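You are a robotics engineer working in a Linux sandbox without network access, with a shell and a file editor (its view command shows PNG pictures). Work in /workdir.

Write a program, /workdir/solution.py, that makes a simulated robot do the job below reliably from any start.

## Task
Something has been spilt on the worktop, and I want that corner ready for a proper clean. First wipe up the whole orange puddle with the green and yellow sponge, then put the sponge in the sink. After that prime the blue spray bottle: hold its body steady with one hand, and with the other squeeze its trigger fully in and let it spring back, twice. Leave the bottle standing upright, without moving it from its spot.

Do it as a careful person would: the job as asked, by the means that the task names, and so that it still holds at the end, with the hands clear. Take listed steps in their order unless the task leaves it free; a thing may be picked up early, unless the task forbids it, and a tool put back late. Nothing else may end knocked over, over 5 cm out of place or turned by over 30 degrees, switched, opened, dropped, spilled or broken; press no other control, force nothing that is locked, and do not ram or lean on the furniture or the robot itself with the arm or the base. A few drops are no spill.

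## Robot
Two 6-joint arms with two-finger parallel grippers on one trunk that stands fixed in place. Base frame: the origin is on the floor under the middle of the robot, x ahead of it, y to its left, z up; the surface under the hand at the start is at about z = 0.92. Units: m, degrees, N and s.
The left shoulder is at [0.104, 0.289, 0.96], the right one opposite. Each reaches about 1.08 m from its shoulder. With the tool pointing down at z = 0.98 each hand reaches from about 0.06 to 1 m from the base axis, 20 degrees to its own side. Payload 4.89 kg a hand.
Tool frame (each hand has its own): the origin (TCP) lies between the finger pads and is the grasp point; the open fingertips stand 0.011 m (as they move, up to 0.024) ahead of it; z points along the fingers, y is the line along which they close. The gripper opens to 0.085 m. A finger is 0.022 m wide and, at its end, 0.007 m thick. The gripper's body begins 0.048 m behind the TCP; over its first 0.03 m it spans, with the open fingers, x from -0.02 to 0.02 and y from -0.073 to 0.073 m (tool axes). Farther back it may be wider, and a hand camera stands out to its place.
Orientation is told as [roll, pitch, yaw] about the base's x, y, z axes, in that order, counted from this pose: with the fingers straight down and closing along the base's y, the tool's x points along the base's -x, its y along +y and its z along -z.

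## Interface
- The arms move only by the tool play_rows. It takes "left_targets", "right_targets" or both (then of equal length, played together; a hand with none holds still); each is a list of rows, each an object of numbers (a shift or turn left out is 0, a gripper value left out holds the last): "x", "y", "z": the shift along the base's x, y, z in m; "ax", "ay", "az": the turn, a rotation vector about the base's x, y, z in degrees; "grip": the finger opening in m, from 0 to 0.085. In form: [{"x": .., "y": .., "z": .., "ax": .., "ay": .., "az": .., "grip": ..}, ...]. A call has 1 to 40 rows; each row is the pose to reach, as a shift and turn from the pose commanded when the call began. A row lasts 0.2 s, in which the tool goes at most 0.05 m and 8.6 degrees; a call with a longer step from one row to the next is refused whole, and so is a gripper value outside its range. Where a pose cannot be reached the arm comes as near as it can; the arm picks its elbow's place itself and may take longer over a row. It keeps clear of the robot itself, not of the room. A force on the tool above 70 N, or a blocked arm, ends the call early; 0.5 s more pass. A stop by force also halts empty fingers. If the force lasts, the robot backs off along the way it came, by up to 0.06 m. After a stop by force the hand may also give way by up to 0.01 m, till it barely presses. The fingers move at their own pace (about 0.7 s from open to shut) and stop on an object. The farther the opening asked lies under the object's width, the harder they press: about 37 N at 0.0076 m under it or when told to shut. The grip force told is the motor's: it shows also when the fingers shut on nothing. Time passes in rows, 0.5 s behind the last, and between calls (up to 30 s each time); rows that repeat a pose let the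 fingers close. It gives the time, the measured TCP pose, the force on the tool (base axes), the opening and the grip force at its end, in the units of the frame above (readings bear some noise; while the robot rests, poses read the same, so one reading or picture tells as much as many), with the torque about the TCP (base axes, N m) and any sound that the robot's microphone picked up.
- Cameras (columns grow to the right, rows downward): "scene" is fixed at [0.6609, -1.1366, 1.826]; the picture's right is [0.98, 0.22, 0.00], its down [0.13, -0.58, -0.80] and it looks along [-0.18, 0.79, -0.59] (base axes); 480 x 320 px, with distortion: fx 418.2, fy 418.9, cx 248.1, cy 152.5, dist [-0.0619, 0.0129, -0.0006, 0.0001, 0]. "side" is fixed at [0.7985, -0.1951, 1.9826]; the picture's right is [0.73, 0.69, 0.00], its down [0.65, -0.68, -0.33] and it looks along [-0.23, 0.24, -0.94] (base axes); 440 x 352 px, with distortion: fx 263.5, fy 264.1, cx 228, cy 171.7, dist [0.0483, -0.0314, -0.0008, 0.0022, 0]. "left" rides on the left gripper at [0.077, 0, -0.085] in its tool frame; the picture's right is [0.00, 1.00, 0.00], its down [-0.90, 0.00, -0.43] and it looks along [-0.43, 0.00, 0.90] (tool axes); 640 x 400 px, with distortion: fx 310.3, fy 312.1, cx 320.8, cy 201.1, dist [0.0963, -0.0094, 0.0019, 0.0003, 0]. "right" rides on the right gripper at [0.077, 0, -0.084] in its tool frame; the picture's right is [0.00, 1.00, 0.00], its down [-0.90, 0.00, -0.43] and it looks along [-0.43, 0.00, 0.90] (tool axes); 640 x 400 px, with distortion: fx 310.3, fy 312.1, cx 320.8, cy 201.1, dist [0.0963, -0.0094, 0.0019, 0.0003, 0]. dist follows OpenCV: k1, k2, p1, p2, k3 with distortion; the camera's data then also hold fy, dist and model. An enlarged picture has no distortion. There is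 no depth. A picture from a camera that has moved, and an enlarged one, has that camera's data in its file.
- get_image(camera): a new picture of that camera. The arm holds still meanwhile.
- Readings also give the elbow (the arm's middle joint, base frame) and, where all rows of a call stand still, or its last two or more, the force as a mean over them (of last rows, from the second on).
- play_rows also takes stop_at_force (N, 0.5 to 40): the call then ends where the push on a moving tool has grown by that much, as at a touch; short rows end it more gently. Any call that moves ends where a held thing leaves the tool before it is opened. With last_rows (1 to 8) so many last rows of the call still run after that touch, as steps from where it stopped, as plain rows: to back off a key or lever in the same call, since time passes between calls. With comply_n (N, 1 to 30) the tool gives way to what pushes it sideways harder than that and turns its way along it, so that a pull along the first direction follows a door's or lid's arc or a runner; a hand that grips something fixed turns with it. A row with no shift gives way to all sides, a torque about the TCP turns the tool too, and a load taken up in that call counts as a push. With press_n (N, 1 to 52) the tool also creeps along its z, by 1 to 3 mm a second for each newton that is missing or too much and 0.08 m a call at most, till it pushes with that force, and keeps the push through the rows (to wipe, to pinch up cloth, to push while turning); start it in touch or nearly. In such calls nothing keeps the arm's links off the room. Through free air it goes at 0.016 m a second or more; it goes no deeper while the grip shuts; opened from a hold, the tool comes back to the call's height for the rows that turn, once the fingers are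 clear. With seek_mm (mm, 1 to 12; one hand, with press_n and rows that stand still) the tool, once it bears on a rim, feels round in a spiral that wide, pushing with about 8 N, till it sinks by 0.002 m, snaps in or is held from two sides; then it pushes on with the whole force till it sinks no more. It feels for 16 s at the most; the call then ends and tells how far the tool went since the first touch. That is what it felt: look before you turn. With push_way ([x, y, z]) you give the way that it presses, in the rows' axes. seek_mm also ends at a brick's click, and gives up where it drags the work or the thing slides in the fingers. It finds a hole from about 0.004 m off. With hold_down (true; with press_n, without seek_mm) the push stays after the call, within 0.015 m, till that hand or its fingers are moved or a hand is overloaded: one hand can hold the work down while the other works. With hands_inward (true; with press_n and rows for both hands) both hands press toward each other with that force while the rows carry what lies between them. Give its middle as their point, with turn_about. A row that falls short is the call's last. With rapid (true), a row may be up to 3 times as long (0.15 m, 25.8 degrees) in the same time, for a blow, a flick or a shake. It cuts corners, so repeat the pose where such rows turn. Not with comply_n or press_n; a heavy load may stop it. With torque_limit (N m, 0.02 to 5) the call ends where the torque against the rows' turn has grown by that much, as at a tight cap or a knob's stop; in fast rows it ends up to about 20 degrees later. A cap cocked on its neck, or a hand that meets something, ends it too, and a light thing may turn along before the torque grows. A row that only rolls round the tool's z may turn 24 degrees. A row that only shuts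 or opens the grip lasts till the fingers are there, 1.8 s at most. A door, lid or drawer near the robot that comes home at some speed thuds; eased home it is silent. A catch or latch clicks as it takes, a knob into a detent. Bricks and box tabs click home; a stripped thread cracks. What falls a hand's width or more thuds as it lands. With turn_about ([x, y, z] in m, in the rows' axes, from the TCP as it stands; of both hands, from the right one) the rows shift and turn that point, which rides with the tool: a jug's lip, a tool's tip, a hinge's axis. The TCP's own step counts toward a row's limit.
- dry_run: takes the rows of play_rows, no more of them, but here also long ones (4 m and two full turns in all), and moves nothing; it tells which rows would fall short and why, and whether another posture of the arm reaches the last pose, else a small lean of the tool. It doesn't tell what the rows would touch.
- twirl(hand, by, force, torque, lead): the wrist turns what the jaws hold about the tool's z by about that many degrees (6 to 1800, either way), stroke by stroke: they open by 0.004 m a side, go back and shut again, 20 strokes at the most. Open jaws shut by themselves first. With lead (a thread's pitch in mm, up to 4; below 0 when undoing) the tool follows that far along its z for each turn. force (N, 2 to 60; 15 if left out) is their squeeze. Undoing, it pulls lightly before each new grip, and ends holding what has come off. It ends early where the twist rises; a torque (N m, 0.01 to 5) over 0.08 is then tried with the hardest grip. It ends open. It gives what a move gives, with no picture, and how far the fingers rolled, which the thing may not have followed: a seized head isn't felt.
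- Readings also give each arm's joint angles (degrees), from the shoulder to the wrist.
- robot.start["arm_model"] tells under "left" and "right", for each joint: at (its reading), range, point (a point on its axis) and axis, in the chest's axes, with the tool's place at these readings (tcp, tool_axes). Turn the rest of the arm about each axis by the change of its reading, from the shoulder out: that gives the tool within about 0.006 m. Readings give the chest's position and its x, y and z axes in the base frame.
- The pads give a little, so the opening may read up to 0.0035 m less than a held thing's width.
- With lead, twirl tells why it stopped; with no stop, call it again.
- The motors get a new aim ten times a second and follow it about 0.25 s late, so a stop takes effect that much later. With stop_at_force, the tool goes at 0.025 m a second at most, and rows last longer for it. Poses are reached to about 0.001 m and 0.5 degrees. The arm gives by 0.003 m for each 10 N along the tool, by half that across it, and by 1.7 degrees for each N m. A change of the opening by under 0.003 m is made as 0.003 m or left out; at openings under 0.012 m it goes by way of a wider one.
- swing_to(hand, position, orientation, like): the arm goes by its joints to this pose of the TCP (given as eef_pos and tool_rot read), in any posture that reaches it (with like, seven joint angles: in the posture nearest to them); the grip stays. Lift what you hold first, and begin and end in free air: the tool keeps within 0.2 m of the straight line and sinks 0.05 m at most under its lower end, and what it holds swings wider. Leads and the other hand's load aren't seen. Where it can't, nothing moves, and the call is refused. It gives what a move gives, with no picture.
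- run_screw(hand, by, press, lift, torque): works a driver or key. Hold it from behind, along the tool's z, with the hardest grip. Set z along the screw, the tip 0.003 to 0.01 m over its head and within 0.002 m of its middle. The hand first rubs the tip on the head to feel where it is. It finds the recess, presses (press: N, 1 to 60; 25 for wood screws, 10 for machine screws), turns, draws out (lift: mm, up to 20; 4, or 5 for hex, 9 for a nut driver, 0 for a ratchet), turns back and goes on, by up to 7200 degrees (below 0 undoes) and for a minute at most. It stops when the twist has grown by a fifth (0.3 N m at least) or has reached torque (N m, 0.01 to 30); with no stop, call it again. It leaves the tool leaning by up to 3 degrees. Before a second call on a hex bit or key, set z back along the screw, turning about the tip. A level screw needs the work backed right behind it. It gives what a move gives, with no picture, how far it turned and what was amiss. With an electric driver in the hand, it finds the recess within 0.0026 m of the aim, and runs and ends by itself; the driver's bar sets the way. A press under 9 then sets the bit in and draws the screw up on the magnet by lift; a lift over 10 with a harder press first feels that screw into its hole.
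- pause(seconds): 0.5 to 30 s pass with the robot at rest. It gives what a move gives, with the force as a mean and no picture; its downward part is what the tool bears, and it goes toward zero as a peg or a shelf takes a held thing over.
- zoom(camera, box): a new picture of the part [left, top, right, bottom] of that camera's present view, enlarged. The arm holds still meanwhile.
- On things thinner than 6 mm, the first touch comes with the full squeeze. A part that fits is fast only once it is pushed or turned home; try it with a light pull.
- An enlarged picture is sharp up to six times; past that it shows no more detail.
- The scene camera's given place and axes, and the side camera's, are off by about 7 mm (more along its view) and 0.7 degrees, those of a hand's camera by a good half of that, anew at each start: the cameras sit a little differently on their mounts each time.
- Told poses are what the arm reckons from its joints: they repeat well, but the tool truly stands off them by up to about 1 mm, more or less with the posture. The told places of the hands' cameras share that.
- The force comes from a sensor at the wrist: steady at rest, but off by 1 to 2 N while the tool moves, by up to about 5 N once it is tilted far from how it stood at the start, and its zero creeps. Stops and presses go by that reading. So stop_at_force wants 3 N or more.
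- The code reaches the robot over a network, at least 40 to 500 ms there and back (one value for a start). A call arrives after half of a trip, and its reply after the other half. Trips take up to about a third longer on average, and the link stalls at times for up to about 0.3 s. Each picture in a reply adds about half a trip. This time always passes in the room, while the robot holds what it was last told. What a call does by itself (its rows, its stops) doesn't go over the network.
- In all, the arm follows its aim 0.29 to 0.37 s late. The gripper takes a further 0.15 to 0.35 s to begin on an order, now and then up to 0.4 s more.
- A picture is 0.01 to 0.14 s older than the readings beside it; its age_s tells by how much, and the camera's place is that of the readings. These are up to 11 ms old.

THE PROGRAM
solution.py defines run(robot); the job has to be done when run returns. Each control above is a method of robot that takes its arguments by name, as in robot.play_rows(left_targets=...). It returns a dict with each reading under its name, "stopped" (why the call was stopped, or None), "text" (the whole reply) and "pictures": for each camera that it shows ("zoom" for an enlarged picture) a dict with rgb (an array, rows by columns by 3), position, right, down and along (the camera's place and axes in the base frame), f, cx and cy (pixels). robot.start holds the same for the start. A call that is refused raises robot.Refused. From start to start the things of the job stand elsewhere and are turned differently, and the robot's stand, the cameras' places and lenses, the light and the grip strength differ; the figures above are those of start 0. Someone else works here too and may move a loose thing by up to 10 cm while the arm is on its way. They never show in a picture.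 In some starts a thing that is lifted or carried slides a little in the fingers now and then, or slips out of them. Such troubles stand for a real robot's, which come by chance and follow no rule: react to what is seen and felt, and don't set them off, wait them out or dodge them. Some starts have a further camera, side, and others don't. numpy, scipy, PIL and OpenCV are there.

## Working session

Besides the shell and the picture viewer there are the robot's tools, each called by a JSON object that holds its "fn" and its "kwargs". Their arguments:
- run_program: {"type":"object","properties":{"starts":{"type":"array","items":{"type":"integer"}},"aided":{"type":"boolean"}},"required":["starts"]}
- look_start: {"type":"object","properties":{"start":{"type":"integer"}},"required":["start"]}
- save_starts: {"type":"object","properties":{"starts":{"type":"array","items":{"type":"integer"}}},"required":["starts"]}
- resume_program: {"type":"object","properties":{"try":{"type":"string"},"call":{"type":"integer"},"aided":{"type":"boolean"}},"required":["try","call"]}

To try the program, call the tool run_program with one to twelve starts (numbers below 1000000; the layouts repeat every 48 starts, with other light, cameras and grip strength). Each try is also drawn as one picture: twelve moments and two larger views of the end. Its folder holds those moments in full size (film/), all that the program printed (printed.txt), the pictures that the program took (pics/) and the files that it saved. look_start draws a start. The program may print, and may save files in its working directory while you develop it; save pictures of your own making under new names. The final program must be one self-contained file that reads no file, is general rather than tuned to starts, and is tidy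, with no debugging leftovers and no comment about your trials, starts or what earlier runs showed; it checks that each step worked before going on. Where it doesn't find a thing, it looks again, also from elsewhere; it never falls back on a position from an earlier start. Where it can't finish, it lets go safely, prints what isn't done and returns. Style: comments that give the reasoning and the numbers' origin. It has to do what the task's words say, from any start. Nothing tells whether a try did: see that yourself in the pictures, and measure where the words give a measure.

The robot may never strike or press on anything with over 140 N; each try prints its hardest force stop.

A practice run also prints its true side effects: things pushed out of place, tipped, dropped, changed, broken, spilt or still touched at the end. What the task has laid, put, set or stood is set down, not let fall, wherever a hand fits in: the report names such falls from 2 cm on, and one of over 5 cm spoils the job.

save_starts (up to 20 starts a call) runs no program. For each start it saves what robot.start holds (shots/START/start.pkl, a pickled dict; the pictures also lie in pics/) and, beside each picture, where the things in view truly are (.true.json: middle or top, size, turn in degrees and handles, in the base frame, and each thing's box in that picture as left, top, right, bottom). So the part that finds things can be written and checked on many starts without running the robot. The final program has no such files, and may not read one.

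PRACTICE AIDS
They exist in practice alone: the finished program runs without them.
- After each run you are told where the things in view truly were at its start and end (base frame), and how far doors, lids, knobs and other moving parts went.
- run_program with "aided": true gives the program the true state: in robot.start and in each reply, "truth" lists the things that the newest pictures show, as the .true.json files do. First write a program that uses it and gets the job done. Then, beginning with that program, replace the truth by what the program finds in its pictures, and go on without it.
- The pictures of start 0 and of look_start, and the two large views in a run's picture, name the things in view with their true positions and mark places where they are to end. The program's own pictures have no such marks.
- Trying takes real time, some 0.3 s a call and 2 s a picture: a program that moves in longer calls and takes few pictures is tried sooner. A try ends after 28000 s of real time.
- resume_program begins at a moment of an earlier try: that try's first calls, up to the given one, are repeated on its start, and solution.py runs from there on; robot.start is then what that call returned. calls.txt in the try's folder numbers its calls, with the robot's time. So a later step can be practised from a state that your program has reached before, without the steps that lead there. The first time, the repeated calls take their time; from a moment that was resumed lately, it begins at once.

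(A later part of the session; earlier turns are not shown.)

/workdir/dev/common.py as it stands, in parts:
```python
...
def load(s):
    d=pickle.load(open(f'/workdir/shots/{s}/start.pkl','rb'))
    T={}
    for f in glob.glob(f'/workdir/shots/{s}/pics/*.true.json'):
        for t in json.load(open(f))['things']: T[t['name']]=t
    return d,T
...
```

View /workdir/dev/a.png

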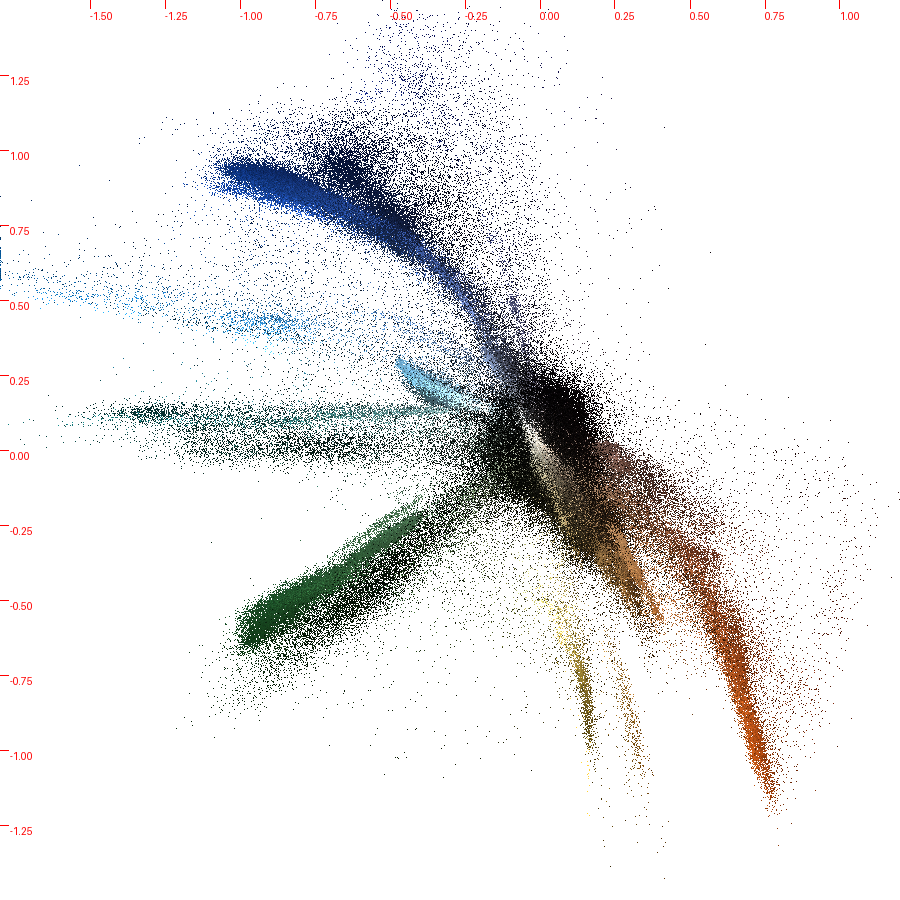

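```bash
cd /workdir; cat src/a_model.py; cat src/b_rig.py
```

```text
import cv2
import numpy as np
from scipy.optimize import least_squares
from scipy.spatial.transform import Rotation

# ------------------------------------------------------------------ measures
TOP = 0.92                      # height of the worktop, from the task
UP = np.array([0.0, 0.0, 1.0])
HANDS = ("left", "right")
OTHER = {"left": "right", "right": "left"}
OPEN = 0.085                    # widest opening of the fingers

# The sponge, the bottle and the sink were measured in rectified pictures.
SPONGE = np.array([0.090, 0.060, 0.032])    # length, width, thickness
BASIN = np.array([0.180, 0.232])            # half of the opening along x and y
BASIN_FLOOR = TOP - 0.184
# The bottle's own frame: origin under the neck, x along the nozzle, z up.
# Body and neck: height, half width (along x), half thickness (along y).
PROFILE = np.array([
    (0.000, 0.048, 0.025), (0.006, 0.052, 0.028), (0.098, 0.052, 0.028),
    (0.110, 0.049, 0.027), (0.120, 0.045, 0.025), (0.140, 0.034, 0.020),
    (0.160, 0.023, 0.017), (0.172, 0.016, 0.015), (0.182, 0.0125, 0.0125),
    (0.206, 0.0125, 0.0125), (0.207, 0.0155, 0.0155), (0.225, 0.0155, 0.0155)])
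HEAD_BOX = ((-0.039, -0.013, 0.225), (0.058, 0.013, 0.270))
TRIGGER_BOX = ((0.033, -0.008, 0.200), (0.047, 0.008, 0.245))

# What the arms keep away from, counted from the middle of the sink (which is
# found anew each time): low corner and high corner of a box.
FRONT_EDGE, BACK_WALL, SIDE_WALL = -0.30, 0.33, 1.055
FITTINGS = np.array([
    ((BACK_WALL, -3, 0), (3, 3, 3)),                    # tiled wall
    ((-3, SIDE_WALL, 0), (3, 3, 3)),                    # side wall
    ((-0.75, 1.01, 1.24), (-0.60, 1.06, 1.42)),         # hook on the side wall
    ((-0.65, 1.02, 1.58), (-0.25, 1.06, 2.20)),         # picture frame
    ((0.10, 0.82, TOP), (0.33, 1.06, 1.00)),            # wire basket
    ((0.20, 0.84, TOP), (0.33, 0.91, 1.145)),           # cans in the basket
    ((0.13, 0.22, TOP), (0.33, 0.41, 1.055)),           # china duck
    ((0.23, 0.34, TOP), (0.33, 0.43, 1.10)),            # hand soap
    ((0.20, 0.12, TOP), (0.33, 0.24, 0.95)),            # soap saucer
    ((0.13, -0.11, TOP), (0.33, 0.09, 1.235)),          # tap
    ((0.10, -0.56, TOP), (0.33, -0.27, 1.12)),          # toothbrush caddy
    ((-0.155, -0.015, 0), (-0.085, 0.055, 0.765))])     # plug lying in the sink
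# The robot's own mast, head and shelf, in the base frame.
TRUNK = np.array([
    ((-0.11, -0.03, 0.0), (-0.04, 0.03, 1.50)),
    ((-0.13, -0.09, 1.46), (0.05, 0.09, 1.62)),
    ((-0.11, -0.57, 0.0), (0.22, 0.57, 0.80))])


class Trouble(Exception):
    """A step cannot be carried out as it was planned."""


# ------------------------------------------------------------------ geometry
def unit(v):
    return v / np.linalg.norm(v, axis=-1, keepdims=True)


def heading(degrees):
    a = np.radians(degrees)
    return np.array([np.cos(a), np.sin(a), 0.0])


def bearing(v):
    return float(np.degrees(np.arctan2(v[1], v[0])))


def wrap(degrees, period=360.0):
    return (degrees + period / 2) % period - period / 2


def yawed(degrees):
    return np.column_stack([heading(degrees), heading(degrees + 90), UP])


def aim(azimuth, dip):
    """Tool axes for fingers that point along the azimuth, dip degrees under
    the level, and close level; the camera hangs on the near, lower side."""
    z = np.cos(np.radians(dip)) * heading(azimuth) - np.sin(np.radians(dip)) * UP
    y = heading(azimuth + 90)
    return np.column_stack([np.cross(y, z), y, z])


def box_distance(points, low, high):
    out = np.maximum(np.asarray(low) - points, points - np.asarray(high))
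    return np.linalg.norm(np.maximum(out, 0), axis=-1) + np.minimum(out.max(axis=-1), 0)


def bottle_distance(points, bottle):
    """Distance of points from the bottle, whose pose is (x, y, yaw)."""
    p = (points - [bottle[0], bottle[1], TOP]) @ yawed(bottle[2])
    wide, thick = (np.interp(p[..., 2], PROFILE[:, 0], PROFILE[:, i]) for i in (1, 2))
    side = np.hypot(np.maximum(abs(p[..., 0]) - wide + thick, 0), p[..., 1]) - thick
    # Over the sloping shoulder a level gap counts only by the slope's cosine.
    side = np.where(p[..., 2] > 0.10, 0.88 * side, side)
    body = np.where(p[..., 2] > 0.225, np.hypot(np.maximum(side, 0), p[..., 2] - 0.225), side)
    return np.minimum(body, np.minimum(box_distance(p, *HEAD_BOX), box_distance(p, *TRIGGER_BOX)))


def worktop_distance(points, sink):
    """Distance of points from the worktop with the basin let into it."""
    over = points[..., 2] - TOP
    inside = (BASIN - abs(points[..., :2] - sink)).min(axis=-1)
    free = np.maximum(np.maximum(inside, sink[0] + FRONT_EDGE - points[..., 0]), 0)
    rim = np.where(free > 0, np.hypot(free, np.maximum(over, 0)), over)
    return np.where(inside > 0, np.minimum(rim, points[..., 2] - BASIN_FLOOR), rim)


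# ---------------------------------------------------------------- arm model
def hand_balls(opening):
    """The gripper as balls (x, y, z, radius) in the tool frame, from the
    task's figures and from pictures taken with the other hand."""
    ahead = 0.013 * (1 - (opening / OPEN) ** 2)     # the tips advance as they shut
    balls = [(0.080, 0, -0.095, 0.021), (0.052, 0, -0.112, 0.012),      # camera
             (-0.038, 0, -0.100, 0.026)]                                # box opposite
    balls += [(0, 0, z, 0.040) for z in (-0.120, -0.145, -0.170, -0.195)]
    for s in (-1, 1):
        balls += [(0, s * 0.018, -0.068, 0.022), (0, s * 0.056, -0.080, 0.018),
                  (0, s * (0.040 + opening / 5), -0.058 + ahead, 0.019),
                  (0, s * (opening / 2 + 0.016), -0.038 + ahead, 0.016),
                  (0, s * (opening / 2 + 0.003), -0.017 + ahead, 0.011),
                  (0, s * (opening / 2 + 0.003), ahead, 0.011)]
    return np.array(balls)


class Arm:
    """Closed-form kinematics of one arm. Joint vectors hold the six joints
    that move, in degrees, as the readings count them."""
    MOVING = [0, 1, 3, 4, 5, 6]
    # Link lengths and side offsets, as read from robot.start["arm_model"].
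    UPPER, FORE, WRIST, TOOL = 0.425, 0.392, 0.100, 0.242
    OUT_UPPER, OUT_FORE, OUT_WRIST = 0.138, 0.007, 0.134

    def __init__(self, hand, start):
        model = start["arm_model"][hand]
        self.side = 1.0 if hand == "right" else -1.0
        self.base = np.array(start["chest position"]) + model["point"][0]
        self.range = np.array(model["range"])[self.MOVING]

    def frames(self, q):
        """Joint places and axes for an array of joint vectors."""
        a = np.radians(np.atleast_2d(q))[:, :, None]
        turn = self.side * a[:, 0]
        ahead = np.hstack([np.cos(turn), np.sin(turn), 0 * turn])
        inward = self.side * np.cross(UP, ahead)
        upper = np.sin(a[:, 1]) * ahead + np.cos(a[:, 1]) * UP
        fore = np.sin(a[:, 1] + a[:, 2]) * ahead + np.cos(a[:, 1] + a[:, 2]) * UP
        pitch = a[:, 1] + a[:, 2] - a[:, 3]
        link = np.cos(pitch) * ahead - np.sin(pitch) * UP
        z = np.cos(a[:, 4]) * inward - np.sin(a[:, 4]) * (np.sin(pitch) * ahead + np.cos(pitch) * UP)
        x = -np.cos(a[:, 5]) * link - self.side * np.sin(a[:, 5]) * np.cross(z, link)
        elbow = self.base + self.UPPER * upper + self.OUT_FORE * inward
        wrist1 = elbow + self.FORE * fore
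        wrist2 = wrist1 + (self.OUT_WRIST - self.OUT_FORE) * inward
        wrist3 = wrist2 + self.WRIST * link
        return dict(inward=inward, upper=upper, fore=fore, link=link, elbow=elbow, wrist1=wrist1,
                    wrist2=wrist2, wrist3=wrist3, tcp=wrist3 + self.TOOL * z,
                    axes=np.stack([x, np.cross(z, x), z], axis=-1))

    def forward(self, q):
        f = self.frames(q)
        return f["tcp"], f["axes"]

    def inverse(self, tcp, axes):
        """Joints for a pose with the elbow up and the wrist as at the start,
        or None where it is out of reach, at a joint's end or near a singular
        posture (where a small step of the tool would swing the arm)."""
        z = axes[:, 2]
        centre = tcp - self.TOOL * z - self.base
        reach = np.hypot(centre[0], centre[1])
        if reach < self.OUT_WRIST + 0.04:
            return None
        turn = bearing(centre) - np.degrees(np.arcsin(self.side * self.OUT_WRIST / reach))
        ahead = heading(turn)
        inward = self.side * heading(turn + 90)
        bend = np.arccos(np.clip(z @ inward, -1, 1))
        if abs(np.sin(bend)) < 0.25:
            return None
        pitch = np.arctan2(-z @ ahead, -z[2])
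        link = np.cos(pitch) * ahead - np.sin(pitch) * UP
        wrist = centre - self.WRIST * link
        out, high = wrist @ ahead, wrist[2]
        cosine = (out ** 2 + high ** 2 - self.UPPER ** 2 - self.FORE ** 2) / (2 * self.UPPER * self.FORE)
        if abs(cosine) > 0.97:
            return None
        elbow = np.arccos(cosine)
        lift = np.arctan2(out, high) - np.arctan2(self.FORE * np.sin(elbow), self.UPPER + self.FORE * cosine)
        roll = self.side * np.arctan2(-axes[:, 0] @ np.cross(z, link), -axes[:, 0] @ link)
        q = np.degrees([0, lift, elbow, lift + elbow - pitch, bend, roll])
        q[0] = self.side * wrap(turn)
        q[3] = wrap(q[3] - 100) + 100
        return q if np.all((q > self.range[:, 0] + 4) & (q < self.range[:, 1] - 4)) else None

    def balls(self, q, hand):
        """The arm as balls for an array of joint vectors: centres, radii and
        the part of each (0 upper arm, 1 forearm, 2 wrist, 3 hand and load).
        The radii are the links' as seen in pictures, rounded up."""
        f = self.frames(q)
        n, z = f["inward"], f["axes"][:, :, 2]
        tubes = [(self.base + 0 * n, n, -0.01, 0.15, 0.064, 0),
                 (self.base + self.OUT_UPPER * n, f["upper"], 0.06, 0.40, 0.053, 0),
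                 (f["elbow"], n, 0.01, 0.15, 0.062, 1),
                 (f["elbow"], f["fore"], 0.06, 0.36, 0.043, 1),
                 (f["wrist1"], n, -0.025, 0.09, 0.044, 2),
                 (f["wrist2"], f["link"], -0.022, 0.06, 0.043, 2),
                 (f["wrist3"], z, -0.025, 0.015, 0.043, 2)]
        centres, radii, parts = [], [], []
        for origin, way, first, last, radius, part in tubes:
            steps = np.linspace(first, last, int((last - first) / 0.04) + 2)
            centres.append(origin[:, None] + steps[:, None] * way[:, None])
            radii += [radius] * len(steps)
            parts += [part] * len(steps)
        centres.append(f["tcp"][:, None] + hand[:, :3] @ f["axes"].transpose(0, 2, 1))
        return np.hstack(centres), np.r_[radii, hand[:, 3]], np.r_[parts, [3] * len(hand)]


def gap_between(a, b):
    """Least gap between two sets of balls, for each posture of the first."""
    (ca, ra), (cb, rb) = a, b
    square = (ca ** 2).sum(-1)[..., None] + (cb ** 2).sum(-1)[..., None, :] - 2 * ca @ np.swapaxes(cb, -1, -2)
    return (np.sqrt(np.maximum(square, 0)) - ra[:, None] - rb).min(axis=(-1, -2))


# ------------------------------------------------------------------- motion
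class Rig:
    """The robot, its newest readings and what it knows of its surroundings."""
    STEP, TURN = 0.04, 7.0      # per row, under the limits of 0.05 m and 8.6 degrees
    BERTH = 0.035               # the gap sought on the way from place to place

    def __init__(self, robot):
        self.robot = robot
        self.reading = robot.start
        self.arms = {hand: Arm(hand, robot.start) for hand in HANDS}
        self.load = {hand: np.zeros((0, 4)) for hand in HANDS}  # balls in the tool frame
        self.sink = None
        self.bottle = None
        self.random = np.random.default_rng(0)

    def pose(self, hand):
        turn = Rotation.from_euler("xyz", self.reading[hand + "_tool_rot"], degrees=True)
        return np.array(self.reading[hand + "_eef_pos"]), turn.as_matrix() * [-1, 1, -1]

    def joints(self, hand):
        return np.array(self.reading[hand + "_joint angles"])[Arm.MOVING]

    def gap(self, hand):
        return self.reading[hand + "_finger_gap"]

    def force(self, hand):
        return np.array(self.reading[hand + "_ft_force"])

    def picture(self, camera):
        return self.robot.get_image(camera=camera)["pictures"][camera]

    def rest(self, seconds):
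        self.reading = self.robot.pause(seconds=seconds)

    def balls(self, hand, q=None, opening=None):
        opening = self.gap(hand) if opening is None else opening
        tool = np.vstack([hand_balls(min(opening, OPEN)), self.load[hand]])
        return self.arms[hand].balls(self.joints(hand) if q is None else q, tool)

    def clearance(self, hand, q, opening=None, ignore=()):
        """Least gap around the arm for each posture in q. Name in ignore what
        the hand is meant to come close to: "worktop", "bottle" or "arm"."""
        centres, radii, parts = self.balls(hand, q, opening)
        tool = parts == 3
        boxes, near = TRUNK, {}
        if self.sink is not None:
            boxes = np.concatenate([TRUNK, FITTINGS + np.r_[self.sink, 0]])
            near["worktop"] = worktop_distance(centres, self.sink)
        gaps = box_distance(centres[:, :, None], boxes[:, 0], boxes[:, 1]).min(axis=-1)
        if self.bottle is not None:
            near["bottle"] = bottle_distance(centres, self.bottle)
        for name, distance in near.items():
            if name in ignore:
                distance[:, tool] = np.inf
            gaps = np.minimum(gaps, distance)
        gaps = (gaps - radii).min(axis=1)
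        own = [(centres[:, pick], radii[pick]) for pick in (parts >= 2, parts == 0)]
        gaps = np.minimum(gaps, gap_between(*own))
        if "arm" not in ignore:
            gaps = np.minimum(gaps, gap_between((centres, radii), self.balls(OTHER[hand])[:2]))
        return gaps

    def postures(self, hand, poses):
        """Joint vectors along a run of poses, or None if the arm cannot follow."""
        q = [self.arms[hand].inverse(*pose) for pose in poses]
        if any(one is None for one in q) or (len(q) > 1 and abs(np.diff(q, axis=0)).max() > 100):
            return None
        return np.array(q)

    def room_for(self, hand, poses, **options):
        q = self.postures(hand, poses)
        return -1.0 if q is None else float(self.clearance(hand, q, **options).min())

    def play(self, hand, poses, grip=None, **options):
        """Run through poses, one a row. Gives the reason of a stop, or None."""
        while poses:
            tcp, axes = self.pose(hand)
            rows = []
            for place, turned in poses[:40]:
                turn = Rotation.from_matrix(turned @ axes.T).as_rotvec(degrees=True)
                if rows and np.linalg.norm(turn) > 170:     # a rotation vector flips at 180
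                    break
                rows.append(dict(zip(("x", "y", "z", "ax", "ay", "az"), map(float, np.r_[place - tcp, turn]))))
            if grip is not None:
                rows[0]["grip"] = float(grip)
            self.reading = self.robot.play_rows(**{hand + "_targets": rows}, **options)
            if self.reading["stopped"]:
                return self.reading["stopped"]
            poses = poses[len(rows):]
        return None

    def line(self, hand, tcp, axes=None, step=0.015, **options):
        """Go straight to a pose; step sets the pace."""
        start = self.pose(hand)
        end = (np.asarray(tcp, float), start[1] if axes is None else axes)
        return self.play(hand, between(start, end, step, 4.0)[1:] + [end], **options)

    def grip(self, hand, opening):
        self.reading = self.robot.play_rows(**{hand + "_targets": [{"grip": float(opening)}, {}, {}]})
        return self.gap(hand)

    def route(self, hand, goal):
        """A free way to the goal posture, straight in joint space between at
        most two stops. A hand that points down at both ends does so all along."""
        arm, start = self.arms[hand], self.joints(hand)
        ends = self.clearance(hand, np.array([start, goal]))
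        stops = [start, goal]
        for count in range(60):
            if count < 8:       # straight over either end
                tcp, axes = (f[0] for f in arm.forward(stops[count % 2]))
                tcp = tcp + UP * (0.06, 0.14, 0.24, 0.36)[count // 2]
            else:               # higher up or nearer to the robot, anywhere between
                tcp, axes = (f[0] for f in arm.forward(start + self.random.random() * (goal - start)))
                tcp = tcp + self.random.uniform((-0.2, -0.2, 0.0), (0.1, 0.2, 0.4))
            q = arm.inverse(tcp, axes)
            if q is not None and self.clearance(hand, q)[0] > self.BERTH:
                stops.append(q)
        others = range(2, len(stops))
        ways = [(0, 1)] + [(0, i, 1) for i in others] + [(0, i, j, 1) for i in others for j in others if i != j]
        ways.sort(key=lambda way: sum(np.linalg.norm((stops[i] - stops[j]) * (1, 1, 1, 0.5, 0.5, 0.2)) + 3
                                      for i, j in zip(way, way[1:])))
        free = {}

        def leg_is_free(i, j):
            if (i, j) not in free:
                q = np.linspace(stops[i], stops[j], int(abs(stops[i] - stops[j])[:5].max() / 1.5) + 12)
                # Where an end is tighter than the berth, the gap has to widen away from it.
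                tcp, need = arm.forward(q)[0], self.BERTH
                for index, end in ((i, tcp[0]), (j, tcp[-1])):
                    if index < 2:
                        need = np.minimum(need, ends[index] - 0.004 + 0.08 * np.linalg.norm(tcp - end, axis=1))
                free[i, j] = bool(np.all(self.clearance(hand, q) >= need))
            return free[i, j]

        for way in ways:
            if free.get(way[:2], True) and free.get(way[-2:], True) and all(map(leg_is_free, way, way[1:])):
                return [stops[i] for i in way]
        return None

    def travel(self, hand, tcp, axes, grip=None):
        """Take the hand through free air to a pose. Gives the reason of a stop."""
        arm = self.arms[hand]
        goal = arm.inverse(tcp, axes)
        way = None if goal is None else self.route(hand, goal)
        if way is None:
            raise Trouble(f"the {hand} hand has no free way to {np.round(tcp, 2)}")
        poses = []
        for a, b in zip(way, way[1:]):
            # Eased legs: the arm follows late and would cut a corner taken at speed.
            for count in range(3, 200):
                share = (1 - np.cos(np.linspace(0, np.pi, count + 1))) / 2
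                places, turns = arm.forward(a + share[:, None] * (b - a))
                swing = Rotation.from_matrix(turns[1:] @ turns[:-1].transpose(0, 2, 1)).magnitude()
                if (np.linalg.norm(np.diff(places, axis=0), axis=1).max() < self.STEP
                        and np.degrees(swing.max()) < self.TURN):
                    break
            poses += list(zip(places[1:], turns[1:]))
        return self.play(hand, poses + [(tcp, axes)], grip)


def between(start, end, step, turn=8.0):
    """Poses on the straight way from start to end, both included."""
    shift = end[0] - start[0]
    vector = Rotation.from_matrix(end[1] @ start[1].T).as_rotvec()
    count = int(max(np.linalg.norm(shift) / step, np.degrees(np.linalg.norm(vector)) / turn)) + 1
    return [(start[0] + share * shift, Rotation.from_rotvec(share * vector).as_matrix() @ start[1])
            for share in np.linspace(0, 1, count + 1)]
```

```bash
cd /workdir; cat dev/common.py dev/x_util.py dev/build.sh dev/sheet.py; ls dev runs | head -80
```

```text
import pickle, json, glob, os, numpy as np
def load(s):
    d=pickle.load(open(f'/workdir/shots/{s}/start.pkl','rb'))
    T={}
    for f in glob.glob(f'/workdir/shots/{s}/pics/*.true.json'):
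        for t in json.load(open(f))['things']: T[t['name']]=t
    return d,T
def starts():
    return sorted(int(x) for x in os.listdir('/workdir/shots') if os.path.exists(f'/workdir/shots/{x}/start.pkl'))
import cv2
def project(p,P):
    P=np.asarray(P,float).reshape(-1,3)-p['position']
    x=P@p['right'];y=P@p['down'];z=P@p['along']
    x=x/z;y=y/z
    d=p.get('dist')
    if d is not None:
        k1,k2,p1,p2,k3=d; r2=x*x+y*y; g=1+k1*r2+k2*r2*r2+k3*r2**3
        x,y=x*g+2*p1*x*y+p2*(r2+2*x*x), y*g+p1*(r2+2*y*y)+2*p2*x*y
    return np.c_[p['f']*x+p['cx'],p.get('fy',p['f'])*y+p['cy']],z
def ortho(p,x0,x1,y0,y1,z,res):
    xs=np.arange(x1,x0,-res); ys=np.arange(y1,y0,-res)
    X,Y=np.meshgrid(xs,ys,indexing='ij')
    uv,d=project(p,np.c_[X.ravel(),Y.ravel(),np.full(X.size,z)])
    uv[d<0.02]=-10
    uv=uv.reshape(X.shape+(2,)).astype(np.float32)
    return cv2.remap(p['rgb'],uv[...,0],uv[...,1],cv2.INTER_LINEAR),xs,ys
from PIL import Image, ImageDraw
def rectify(p,O,U,V,u0,u1,v0,v1,res,grid=0.01,lab=0.02):
    us=np.arange(u0,u1,res); vs=np.arange(v1,v0,-res)
    UU,VV=np.meshgrid(us,vs)
    P=np.array(O)+UU[...,None]*np.array(U)+VV[...,None]*np.array(V)
    uv,d=project(p,P); uv=uv.reshape(UU.shape+(2,)).astype(np.float32)
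    a=cv2.remap(p['rgb'],uv[...,0],uv[...,1],cv2.INTER_CUBIC)
    a=(255*(a/255.)**0.7).astype(np.uint8)
    im=Image.fromarray(a); D=ImageDraw.Draw(im,'RGBA')
    for u in np.arange(np.ceil(u0/grid),u1/grid)*grid:
        x=(u-u0)/res; D.line([(x,0),(x,im.height)],fill=(255,255,0,60))
        if abs(u/lab-round(u/lab))<1e-3: D.text((x+1,0),'%d'%round(u*1000),fill='red')
    for v in np.arange(np.ceil(v0/grid),v1/grid)*grid:
        y=(v1-v)/res; D.line([(0,y),(im.width,y)],fill=(255,255,0,60))
        if abs(v/lab-round(v/lab))<1e-3: D.text((0,y),'%d'%round(v*1000),fill='red')
    return im
def hcat(ims):
    o=Image.new('RGB',(sum(i.width for i in ims),max(i.height for i in ims))); x=0
    for i in ims:o.paste(i,(x,0));x+=i.width
    return o
def vcat(ims):
    o=Image.new('RGB',(max(i.width for i in ims),sum(i.height for i in ims))); x=0
    for i in ims:o.paste(i,(0,x));x+=i.height
    return o
def ray(p,u,v):
    K=np.array([[p['f'],0,p['cx']],[0,p.get('fy',p['f']),p['cy']],[0,0,1]])
    x,y=cv2.undistortPoints(np.array([[[u,v]]],float),K,p.get('dist',np.zeros(5)))[0,0]
    d=x*p['right']+y*p['down']+p['along']; return np.array(p['position']),d/np.linalg.norm(d)
def tri(rays):
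    A=sum(np.eye(3)-np.outer(d,d) for o,d in rays); b=sum((np.eye(3)-np.outer(d,d))@o for o,d in rays)
    return np.linalg.solve(A,b)
def hit(r,ax,val):
    o,d=r; return o+d*(val-o[ax])/d[ax]
def true_bottle(T):
    b=T['glass cleaner spray']; yaw=b['yaw']+180; a=np.radians(yaw)
    return np.array([b['centre'][0]-0.003*np.cos(a),b['centre'][1]-0.003*np.sin(a),(yaw+180)%360-180])

import pickle
def truth(r): return {t['name']:t for t in r['truth']}
def true_bottle(T):
    b=T['glass cleaner spray']; yaw=b['yaw']+180; a=np.radians(yaw)
    return np.array([b['centre'][0]-0.003*np.cos(a),b['centre'][1]-0.003*np.sin(a),(yaw+180)%360-180])
def true_sponge(T):
    c=np.array(T['sponge']['corners'])[:,:2]; e=[c[1]-c[0],c[3]-c[0],c[2]-c[0]]; e.sort(key=np.linalg.norm)
    return np.array(T['sponge']['centre']),wrap(bearing(e[1]),180)
SHOTS={}
def shot(rig,c,name):
    r=rig.robot.get_image(camera=c); SHOTS[name]=dict(r['pictures'][c]); SHOTS[name]['truth']=r.get('truth'); SHOTS[name]['reading']={k:v for k,v in rig.reading.items() if k!='pictures'}
    pickle.dump(SHOTS,open('shots.pkl','wb'))
    return truth(r) if 'truth' in r else None
def tell(rig,h,tag):
    r=rig.reading
    print(tag,'t',r['t'],r['stopped'],r[h+'_eef_pos'],r[h+'_tool_rot'],'F',r[h+'_ft_force'],'T',r[h+'_ft_torque'],'gap',r[h+'_finger_gap'],r[h+'_gripper_force'],[k for k in r if 'sound' in k or 'mean' in k])
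#!/bin/bash
cd /workdir; cat src/a_model.py src/b_rig.py "$@" > solution.py
from common import *
import sys
S=pickle.load(open(sorted(glob.glob('/workdir/runs/*%s*/shots.pkl'%sys.argv[1]))[-1],'rb'))
names=sys.argv[2:] or list(S)
im=Image.new('RGB',(480*4,300*((len(names)+3)//4)))
for i,n in enumerate(names):
    p=Image.fromarray(S[n]['rgb']); p.thumbnail((480,300),Image.LANCZOS); ImageDraw.Draw(p).text((4,4),n,fill='yellow'); im.paste(p,(480*(i%4),300*(i//4)))
im.save('/workdir/dev/a.png')
dev:
a.png
b.png
build.sh
common.py
left_0.png
left_1.png
right_0.png
right_1.png
room.png
scene_0.png
scene_1.png
scene_2.png
scene_3.png
sheet.py
t1.py
t2.py
t3.py
x1.py
x2.py
x3.py
x4.py
x_util.py

runs:
004_start0
005_start1
006_start1
007_start1
008_start13
008_start14
008_start15
008_start2
008_start23
008_start27
008_start31
008_start36
008_start4
008_start44
008_start7
008_start8
```

```bash
cd /workdir; cat dev/x4.py dev/t2.py dev/t3.py; cd dev; python sheet.py 008_start14; python - <<'E'
from common import *
d,T=load(0)
for k,v in T.items(): print(k, {a:b for a,b in v.items() if a!='name'})
print(d.keys()); print({k:(v.shape if hasattr(v,'shape') and v.ndim>1 else v) for k,v in d['pictures']['left'].items()})
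E
```

```text
def run(robot):
    rig=Rig(robot)
    for h in HANDS:
        p,R=rig.pose(h); rig.line(h,np.r_[p[:2],1.34],step=0.03)
    rig.travel('right',np.array([0.50,-0.17,1.38]),aim(0,98)); shot(rig,'right','r1')
    rig.travel('left',np.array([0.52,0.46,1.38]),aim(0,100)); shot(rig,'left','l1')
    rig.travel('right',np.array([0.42,-0.36,1.32]),aim(75,72)); shot(rig,'right','r2')
    shot(rig,'scene','scene')
    if 'side' in robot.start['pictures']: shot(rig,'side','side')
    rig.travel('left',np.array([0.52,0.17,1.38]),aim(0,100)); shot(rig,'left','l2')
from common import *
import sys,time
exec(open('../src/a_model.py').read())
def room(C,r,part,sink):
    g=worktop_distance(C,sink)
    F=np.concatenate([FITTINGS+np.r_[sink,0],TRUNK])
    g=np.minimum(g,box_distance(C[:,:,None],F[:,0],F[:,1]).min(-1))
    return (g-r).min(1)
def selfgap(C,r,part):
    return gap_between((C[:,part>=2],r[part>=2]),(C[:,part==0],r[part==0]))
def plan(arms,sink,b,flips):
    O=np.array([b[0],b[1],TOP]); Rb=yawed(b[2])
    H={h:[] for h in HANDS}; Q={h:[] for h in HANDS}
    for h in HANDS:
      for flip in flips:
       for roll in ((1,-1) if len(flips)>1 else (1,)):
        for sg in (1,-1):
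            for dip in (20,25,30,35,40,45,50,55):
              for z0,u0 in ((0.065,0.028),(0.09,0.024)):
                R=aim(b[2]+(180 if sg>0 else 0),dip)*[roll,roll,1]; p=O+Rb@[sg*u0,0,z0]
                qs=[arms[h].inverse(p-k*R[:,2],R,flip) for k in (0,0.07)]
                if any(q is None for q in qs): continue
                C,r,part=arms[h].balls(np.array(qs),hand_balls(0.085))
                bd=bottle_distance(C,b)-r
                fing=np.zeros(len(r),bool); fing[-12:]=True; fing[[-12,-6]]=False
                c=min(room(C,r,part,sink).min(),selfgap(C,r,part).min(),bd[:,part<3].min(),bd[:,(part==3)&~fing].min()+0.02)
                if c>0:H[h].append((c,C[0],r,(h,flip,roll,sg,dip,z0)))
            for dip in (10,20,30,40):
              for da in (0,-10,10):
                t=np.radians(dip); z0=0.222-0.011/np.cos(t)-0.012*np.tan(t)
                R=aim(b[2]+sg*90+da,dip)*[roll,roll,1]; p=O+Rb@[0.0155,0,z0]
                qs=[arms[h].inverse(p-k*R[:,2],R,flip) for k in (0,0.07)]
                if any(q is None for q in qs): continue
                C,r,part=arms[h].balls(np.array(qs),hand_balls(0.085))
                bd=bottle_distance(C,b)-r
                c=min(room(C,r,part,sink).min(),selfgap(C,r,part).min(),bd[:,part<3].min())
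                if c>0:Q[h].append((c,C,r,(h,flip,roll,sg,dip,da)))
    best=(-1,)
    for h in HANDS:
        if not Q[OTHER[h]]: continue
        QC=np.concatenate([x[1] for x in Q[OTHER[h]]]); qc=np.array([x[0] for x in Q[OTHER[h]]]); qr=Q[OTHER[h]][0][2]
        for c,C,r,tag in sorted(H[h],key=lambda x:-x[0]):
            if c<best[0]: break
            g=gap_between((QC,qr),(C,r)).reshape(-1,2).min(1)
            sc=np.minimum(np.minimum(g,qc),c); i=sc.argmax()
            if sc[i]>best[0]: best=(round(sc[i],3),round(c,3),round(qc[i],3),round(g[i],3),tag,Q[OTHER[h]][i][3])
    return best
if __name__=='__main__':
  for s in starts():
    d,T=load(s); arms={h:Arm(h,d) for h in HANDS}; sink=np.array(T['sink']['top'][:2]); b=true_bottle(T)
    p=plan(arms,sink,b,(1,))
    print(s,b.round(2),*p)
    if p[0]<0.02: print('      both:',*plan(arms,sink,b,(1,-1)))
from common import *
exec(open('../src/a_model.py').read())
def chroma(rgb):
    f=cv2.GaussianBlur(rgb.astype(np.float32),(0,0),0.8)+6
    L=np.log(f); a=L[...,0]-L[...,1]; b=L[...,2]-L[...,1]
    g=(np.abs(a)<0.3)&(np.abs(b)<0.35)&(f[...,1]>np.percentile(f[...,1],50))
    return a-np.median(a[g]),b-np.median(b[g]),f
W=900
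img=np.full((W,W,3),255,np.uint8)
def plot(a,b,rgb):
    x=np.clip((a+1.8)/3*W,0,W-1).astype(int); y=np.clip((1.5-b)/3*W,0,W-1).astype(int); img[y,x]=rgb
allp=[]
for f in sorted(glob.glob('../runs/008*/shots.pkl'))+['../runs/007_start1/shots.pkl','../runs/006_start1/shots.pkl','../runs/005_start1/shots.pkl']:
    S=pickle.load(open(f,'rb'))
    for n,p in S.items():
        a,b,ff=chroma(p['rgb'])
        i=np.random.randint(0,a.size,12000)
        c=p['rgb'].reshape(-1,3)[i].astype(float); 
        allp.append((a.ravel()[i],b.ravel()[i],np.clip(c*1.4,0,255)))
a,b,c=[np.concatenate(x) for x in zip(*allp)]; i=np.random.permutation(len(a)); plot(a[i],b[i],c[i])
im=Image.fromarray(img); D=ImageDraw.Draw(im)
for v in np.arange(-1.5,1.3,0.25):
    x=(v+1.8)/3*W; y=(1.5-v)/3*W; D.line([(x,0),(x,8)],fill='red'); D.text((x,10),'%.2f'%v,fill='red'); D.line([(0,y),(8,y)],fill='red'); D.text((10,y),'%.2f'%v,fill='red')
im.save('a.png')
# stats for known things
for f in sorted(glob.glob('../runs/008*/shots.pkl')):
    s=int(f.split('start')[1].split('/')[0]); d,T=load(s); S=pickle.load(open(f,'rb')); b=true_bottle(T); sink=np.array(T['sink']['top'][:2])
    out=[]
    for n in ('l2','scene'):
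        A,B,ff=chroma(S[n]['rgb'])
        for P in ([b[0],b[1],TOP+0.14],[*T['sponge']['centre'][:2],0.952],[sink[0]-0.16,sink[1]+0.645,TOP]):
            u,v=project(S[n],P)[0][0].astype(int)
            out.append('(%5.2f %5.2f %3d)'%(A[v,u],B[v,u],ff[v,u].max()) if 0<=v<A.shape[0] and 0<=u<A.shape[1] else ' '*17)
    print('%2d'%s,*out)
sponge {'centre': [0.408, 0.108, 0.936], 'corners': [[0.46, 0.124, 0.923], [0.413, 0.162, 0.923], [0.356, 0.092, 0.949], [0.403, 0.054, 0.923]], 'top_z': 0.952, 'box': [-29, -16, 90, 81]}
sink {'top': [0.614, -0.253, 0.736], 'size': [0.44, 0.34], 'yaw': -90.0}
glass cleaner spray {'centre': [0.541, 0.221, 1.055], 'size': [0.111, 0.058, 0.27], 'yaw': -3.0, 'tilt': 0, 'foot_top_z': [0.92, 1.19], 'box': [-24, 102, 191, 313]}
glass cleaner spray trigger {'centre': [0.504, 0.223, 1.145], 'handles': [[0.497, 0.223, 1.14]], 'moves': 'turns', 'axis': [-0.05, -1.0, 0.0], 'pivot': [0.508, 0.222, 1.168], 'now': -0.0, 'shut_open': [0.0, 20.0], 'box': [-21, 164, 43, 207]}
deodorant can button {'centre': [0.844, 0.622, 1.134], 'handles': [[0.844, 0.622, 1.139]], 'moves': 'slides', 'axis': [0.0, 0.0, -1.0], 'now': -0.0, 'shut_open': [0.0, 0.003]}
dict_keys(['stopped', 'text', 't', 'left_eef_pos', 'left_tool_rot', 'left_ft_force', 'left_ft_torque', 'left_finger_gap', 'left_gripper_force', 'left_joint angles', 'left_elbow', 'right_eef_pos', 'right_tool_rot', 'right_ft_force', 'right_ft_torque', 'right_finger_gap', 'right_gripper_force', 'right_joint angles', 'right_elbow', 'chest position', 'chest axes', 'pictures', 'arm_model'])
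{'position': array([0.4231, 0.4258, 1.3374]), 'right': array([2.e-04, 1.e+00, 6.e-04]), 'down': array([ 9.029e-01, -5.000e-04,  4.300e-01]), 'along': array([ 4.300e-01,  4.000e-04, -9.029e-01]), 'f': 310.3, 'cx': 320.8, 'cy': 201.1, 'fy': 312.1, 'dist': array([ 0.0963, -0.0094,  0.0019,  0.0003,  0.    ]), 'model': 'radial', 'age_s': 0.044, 'rgb': (400, 640, 3)}
```

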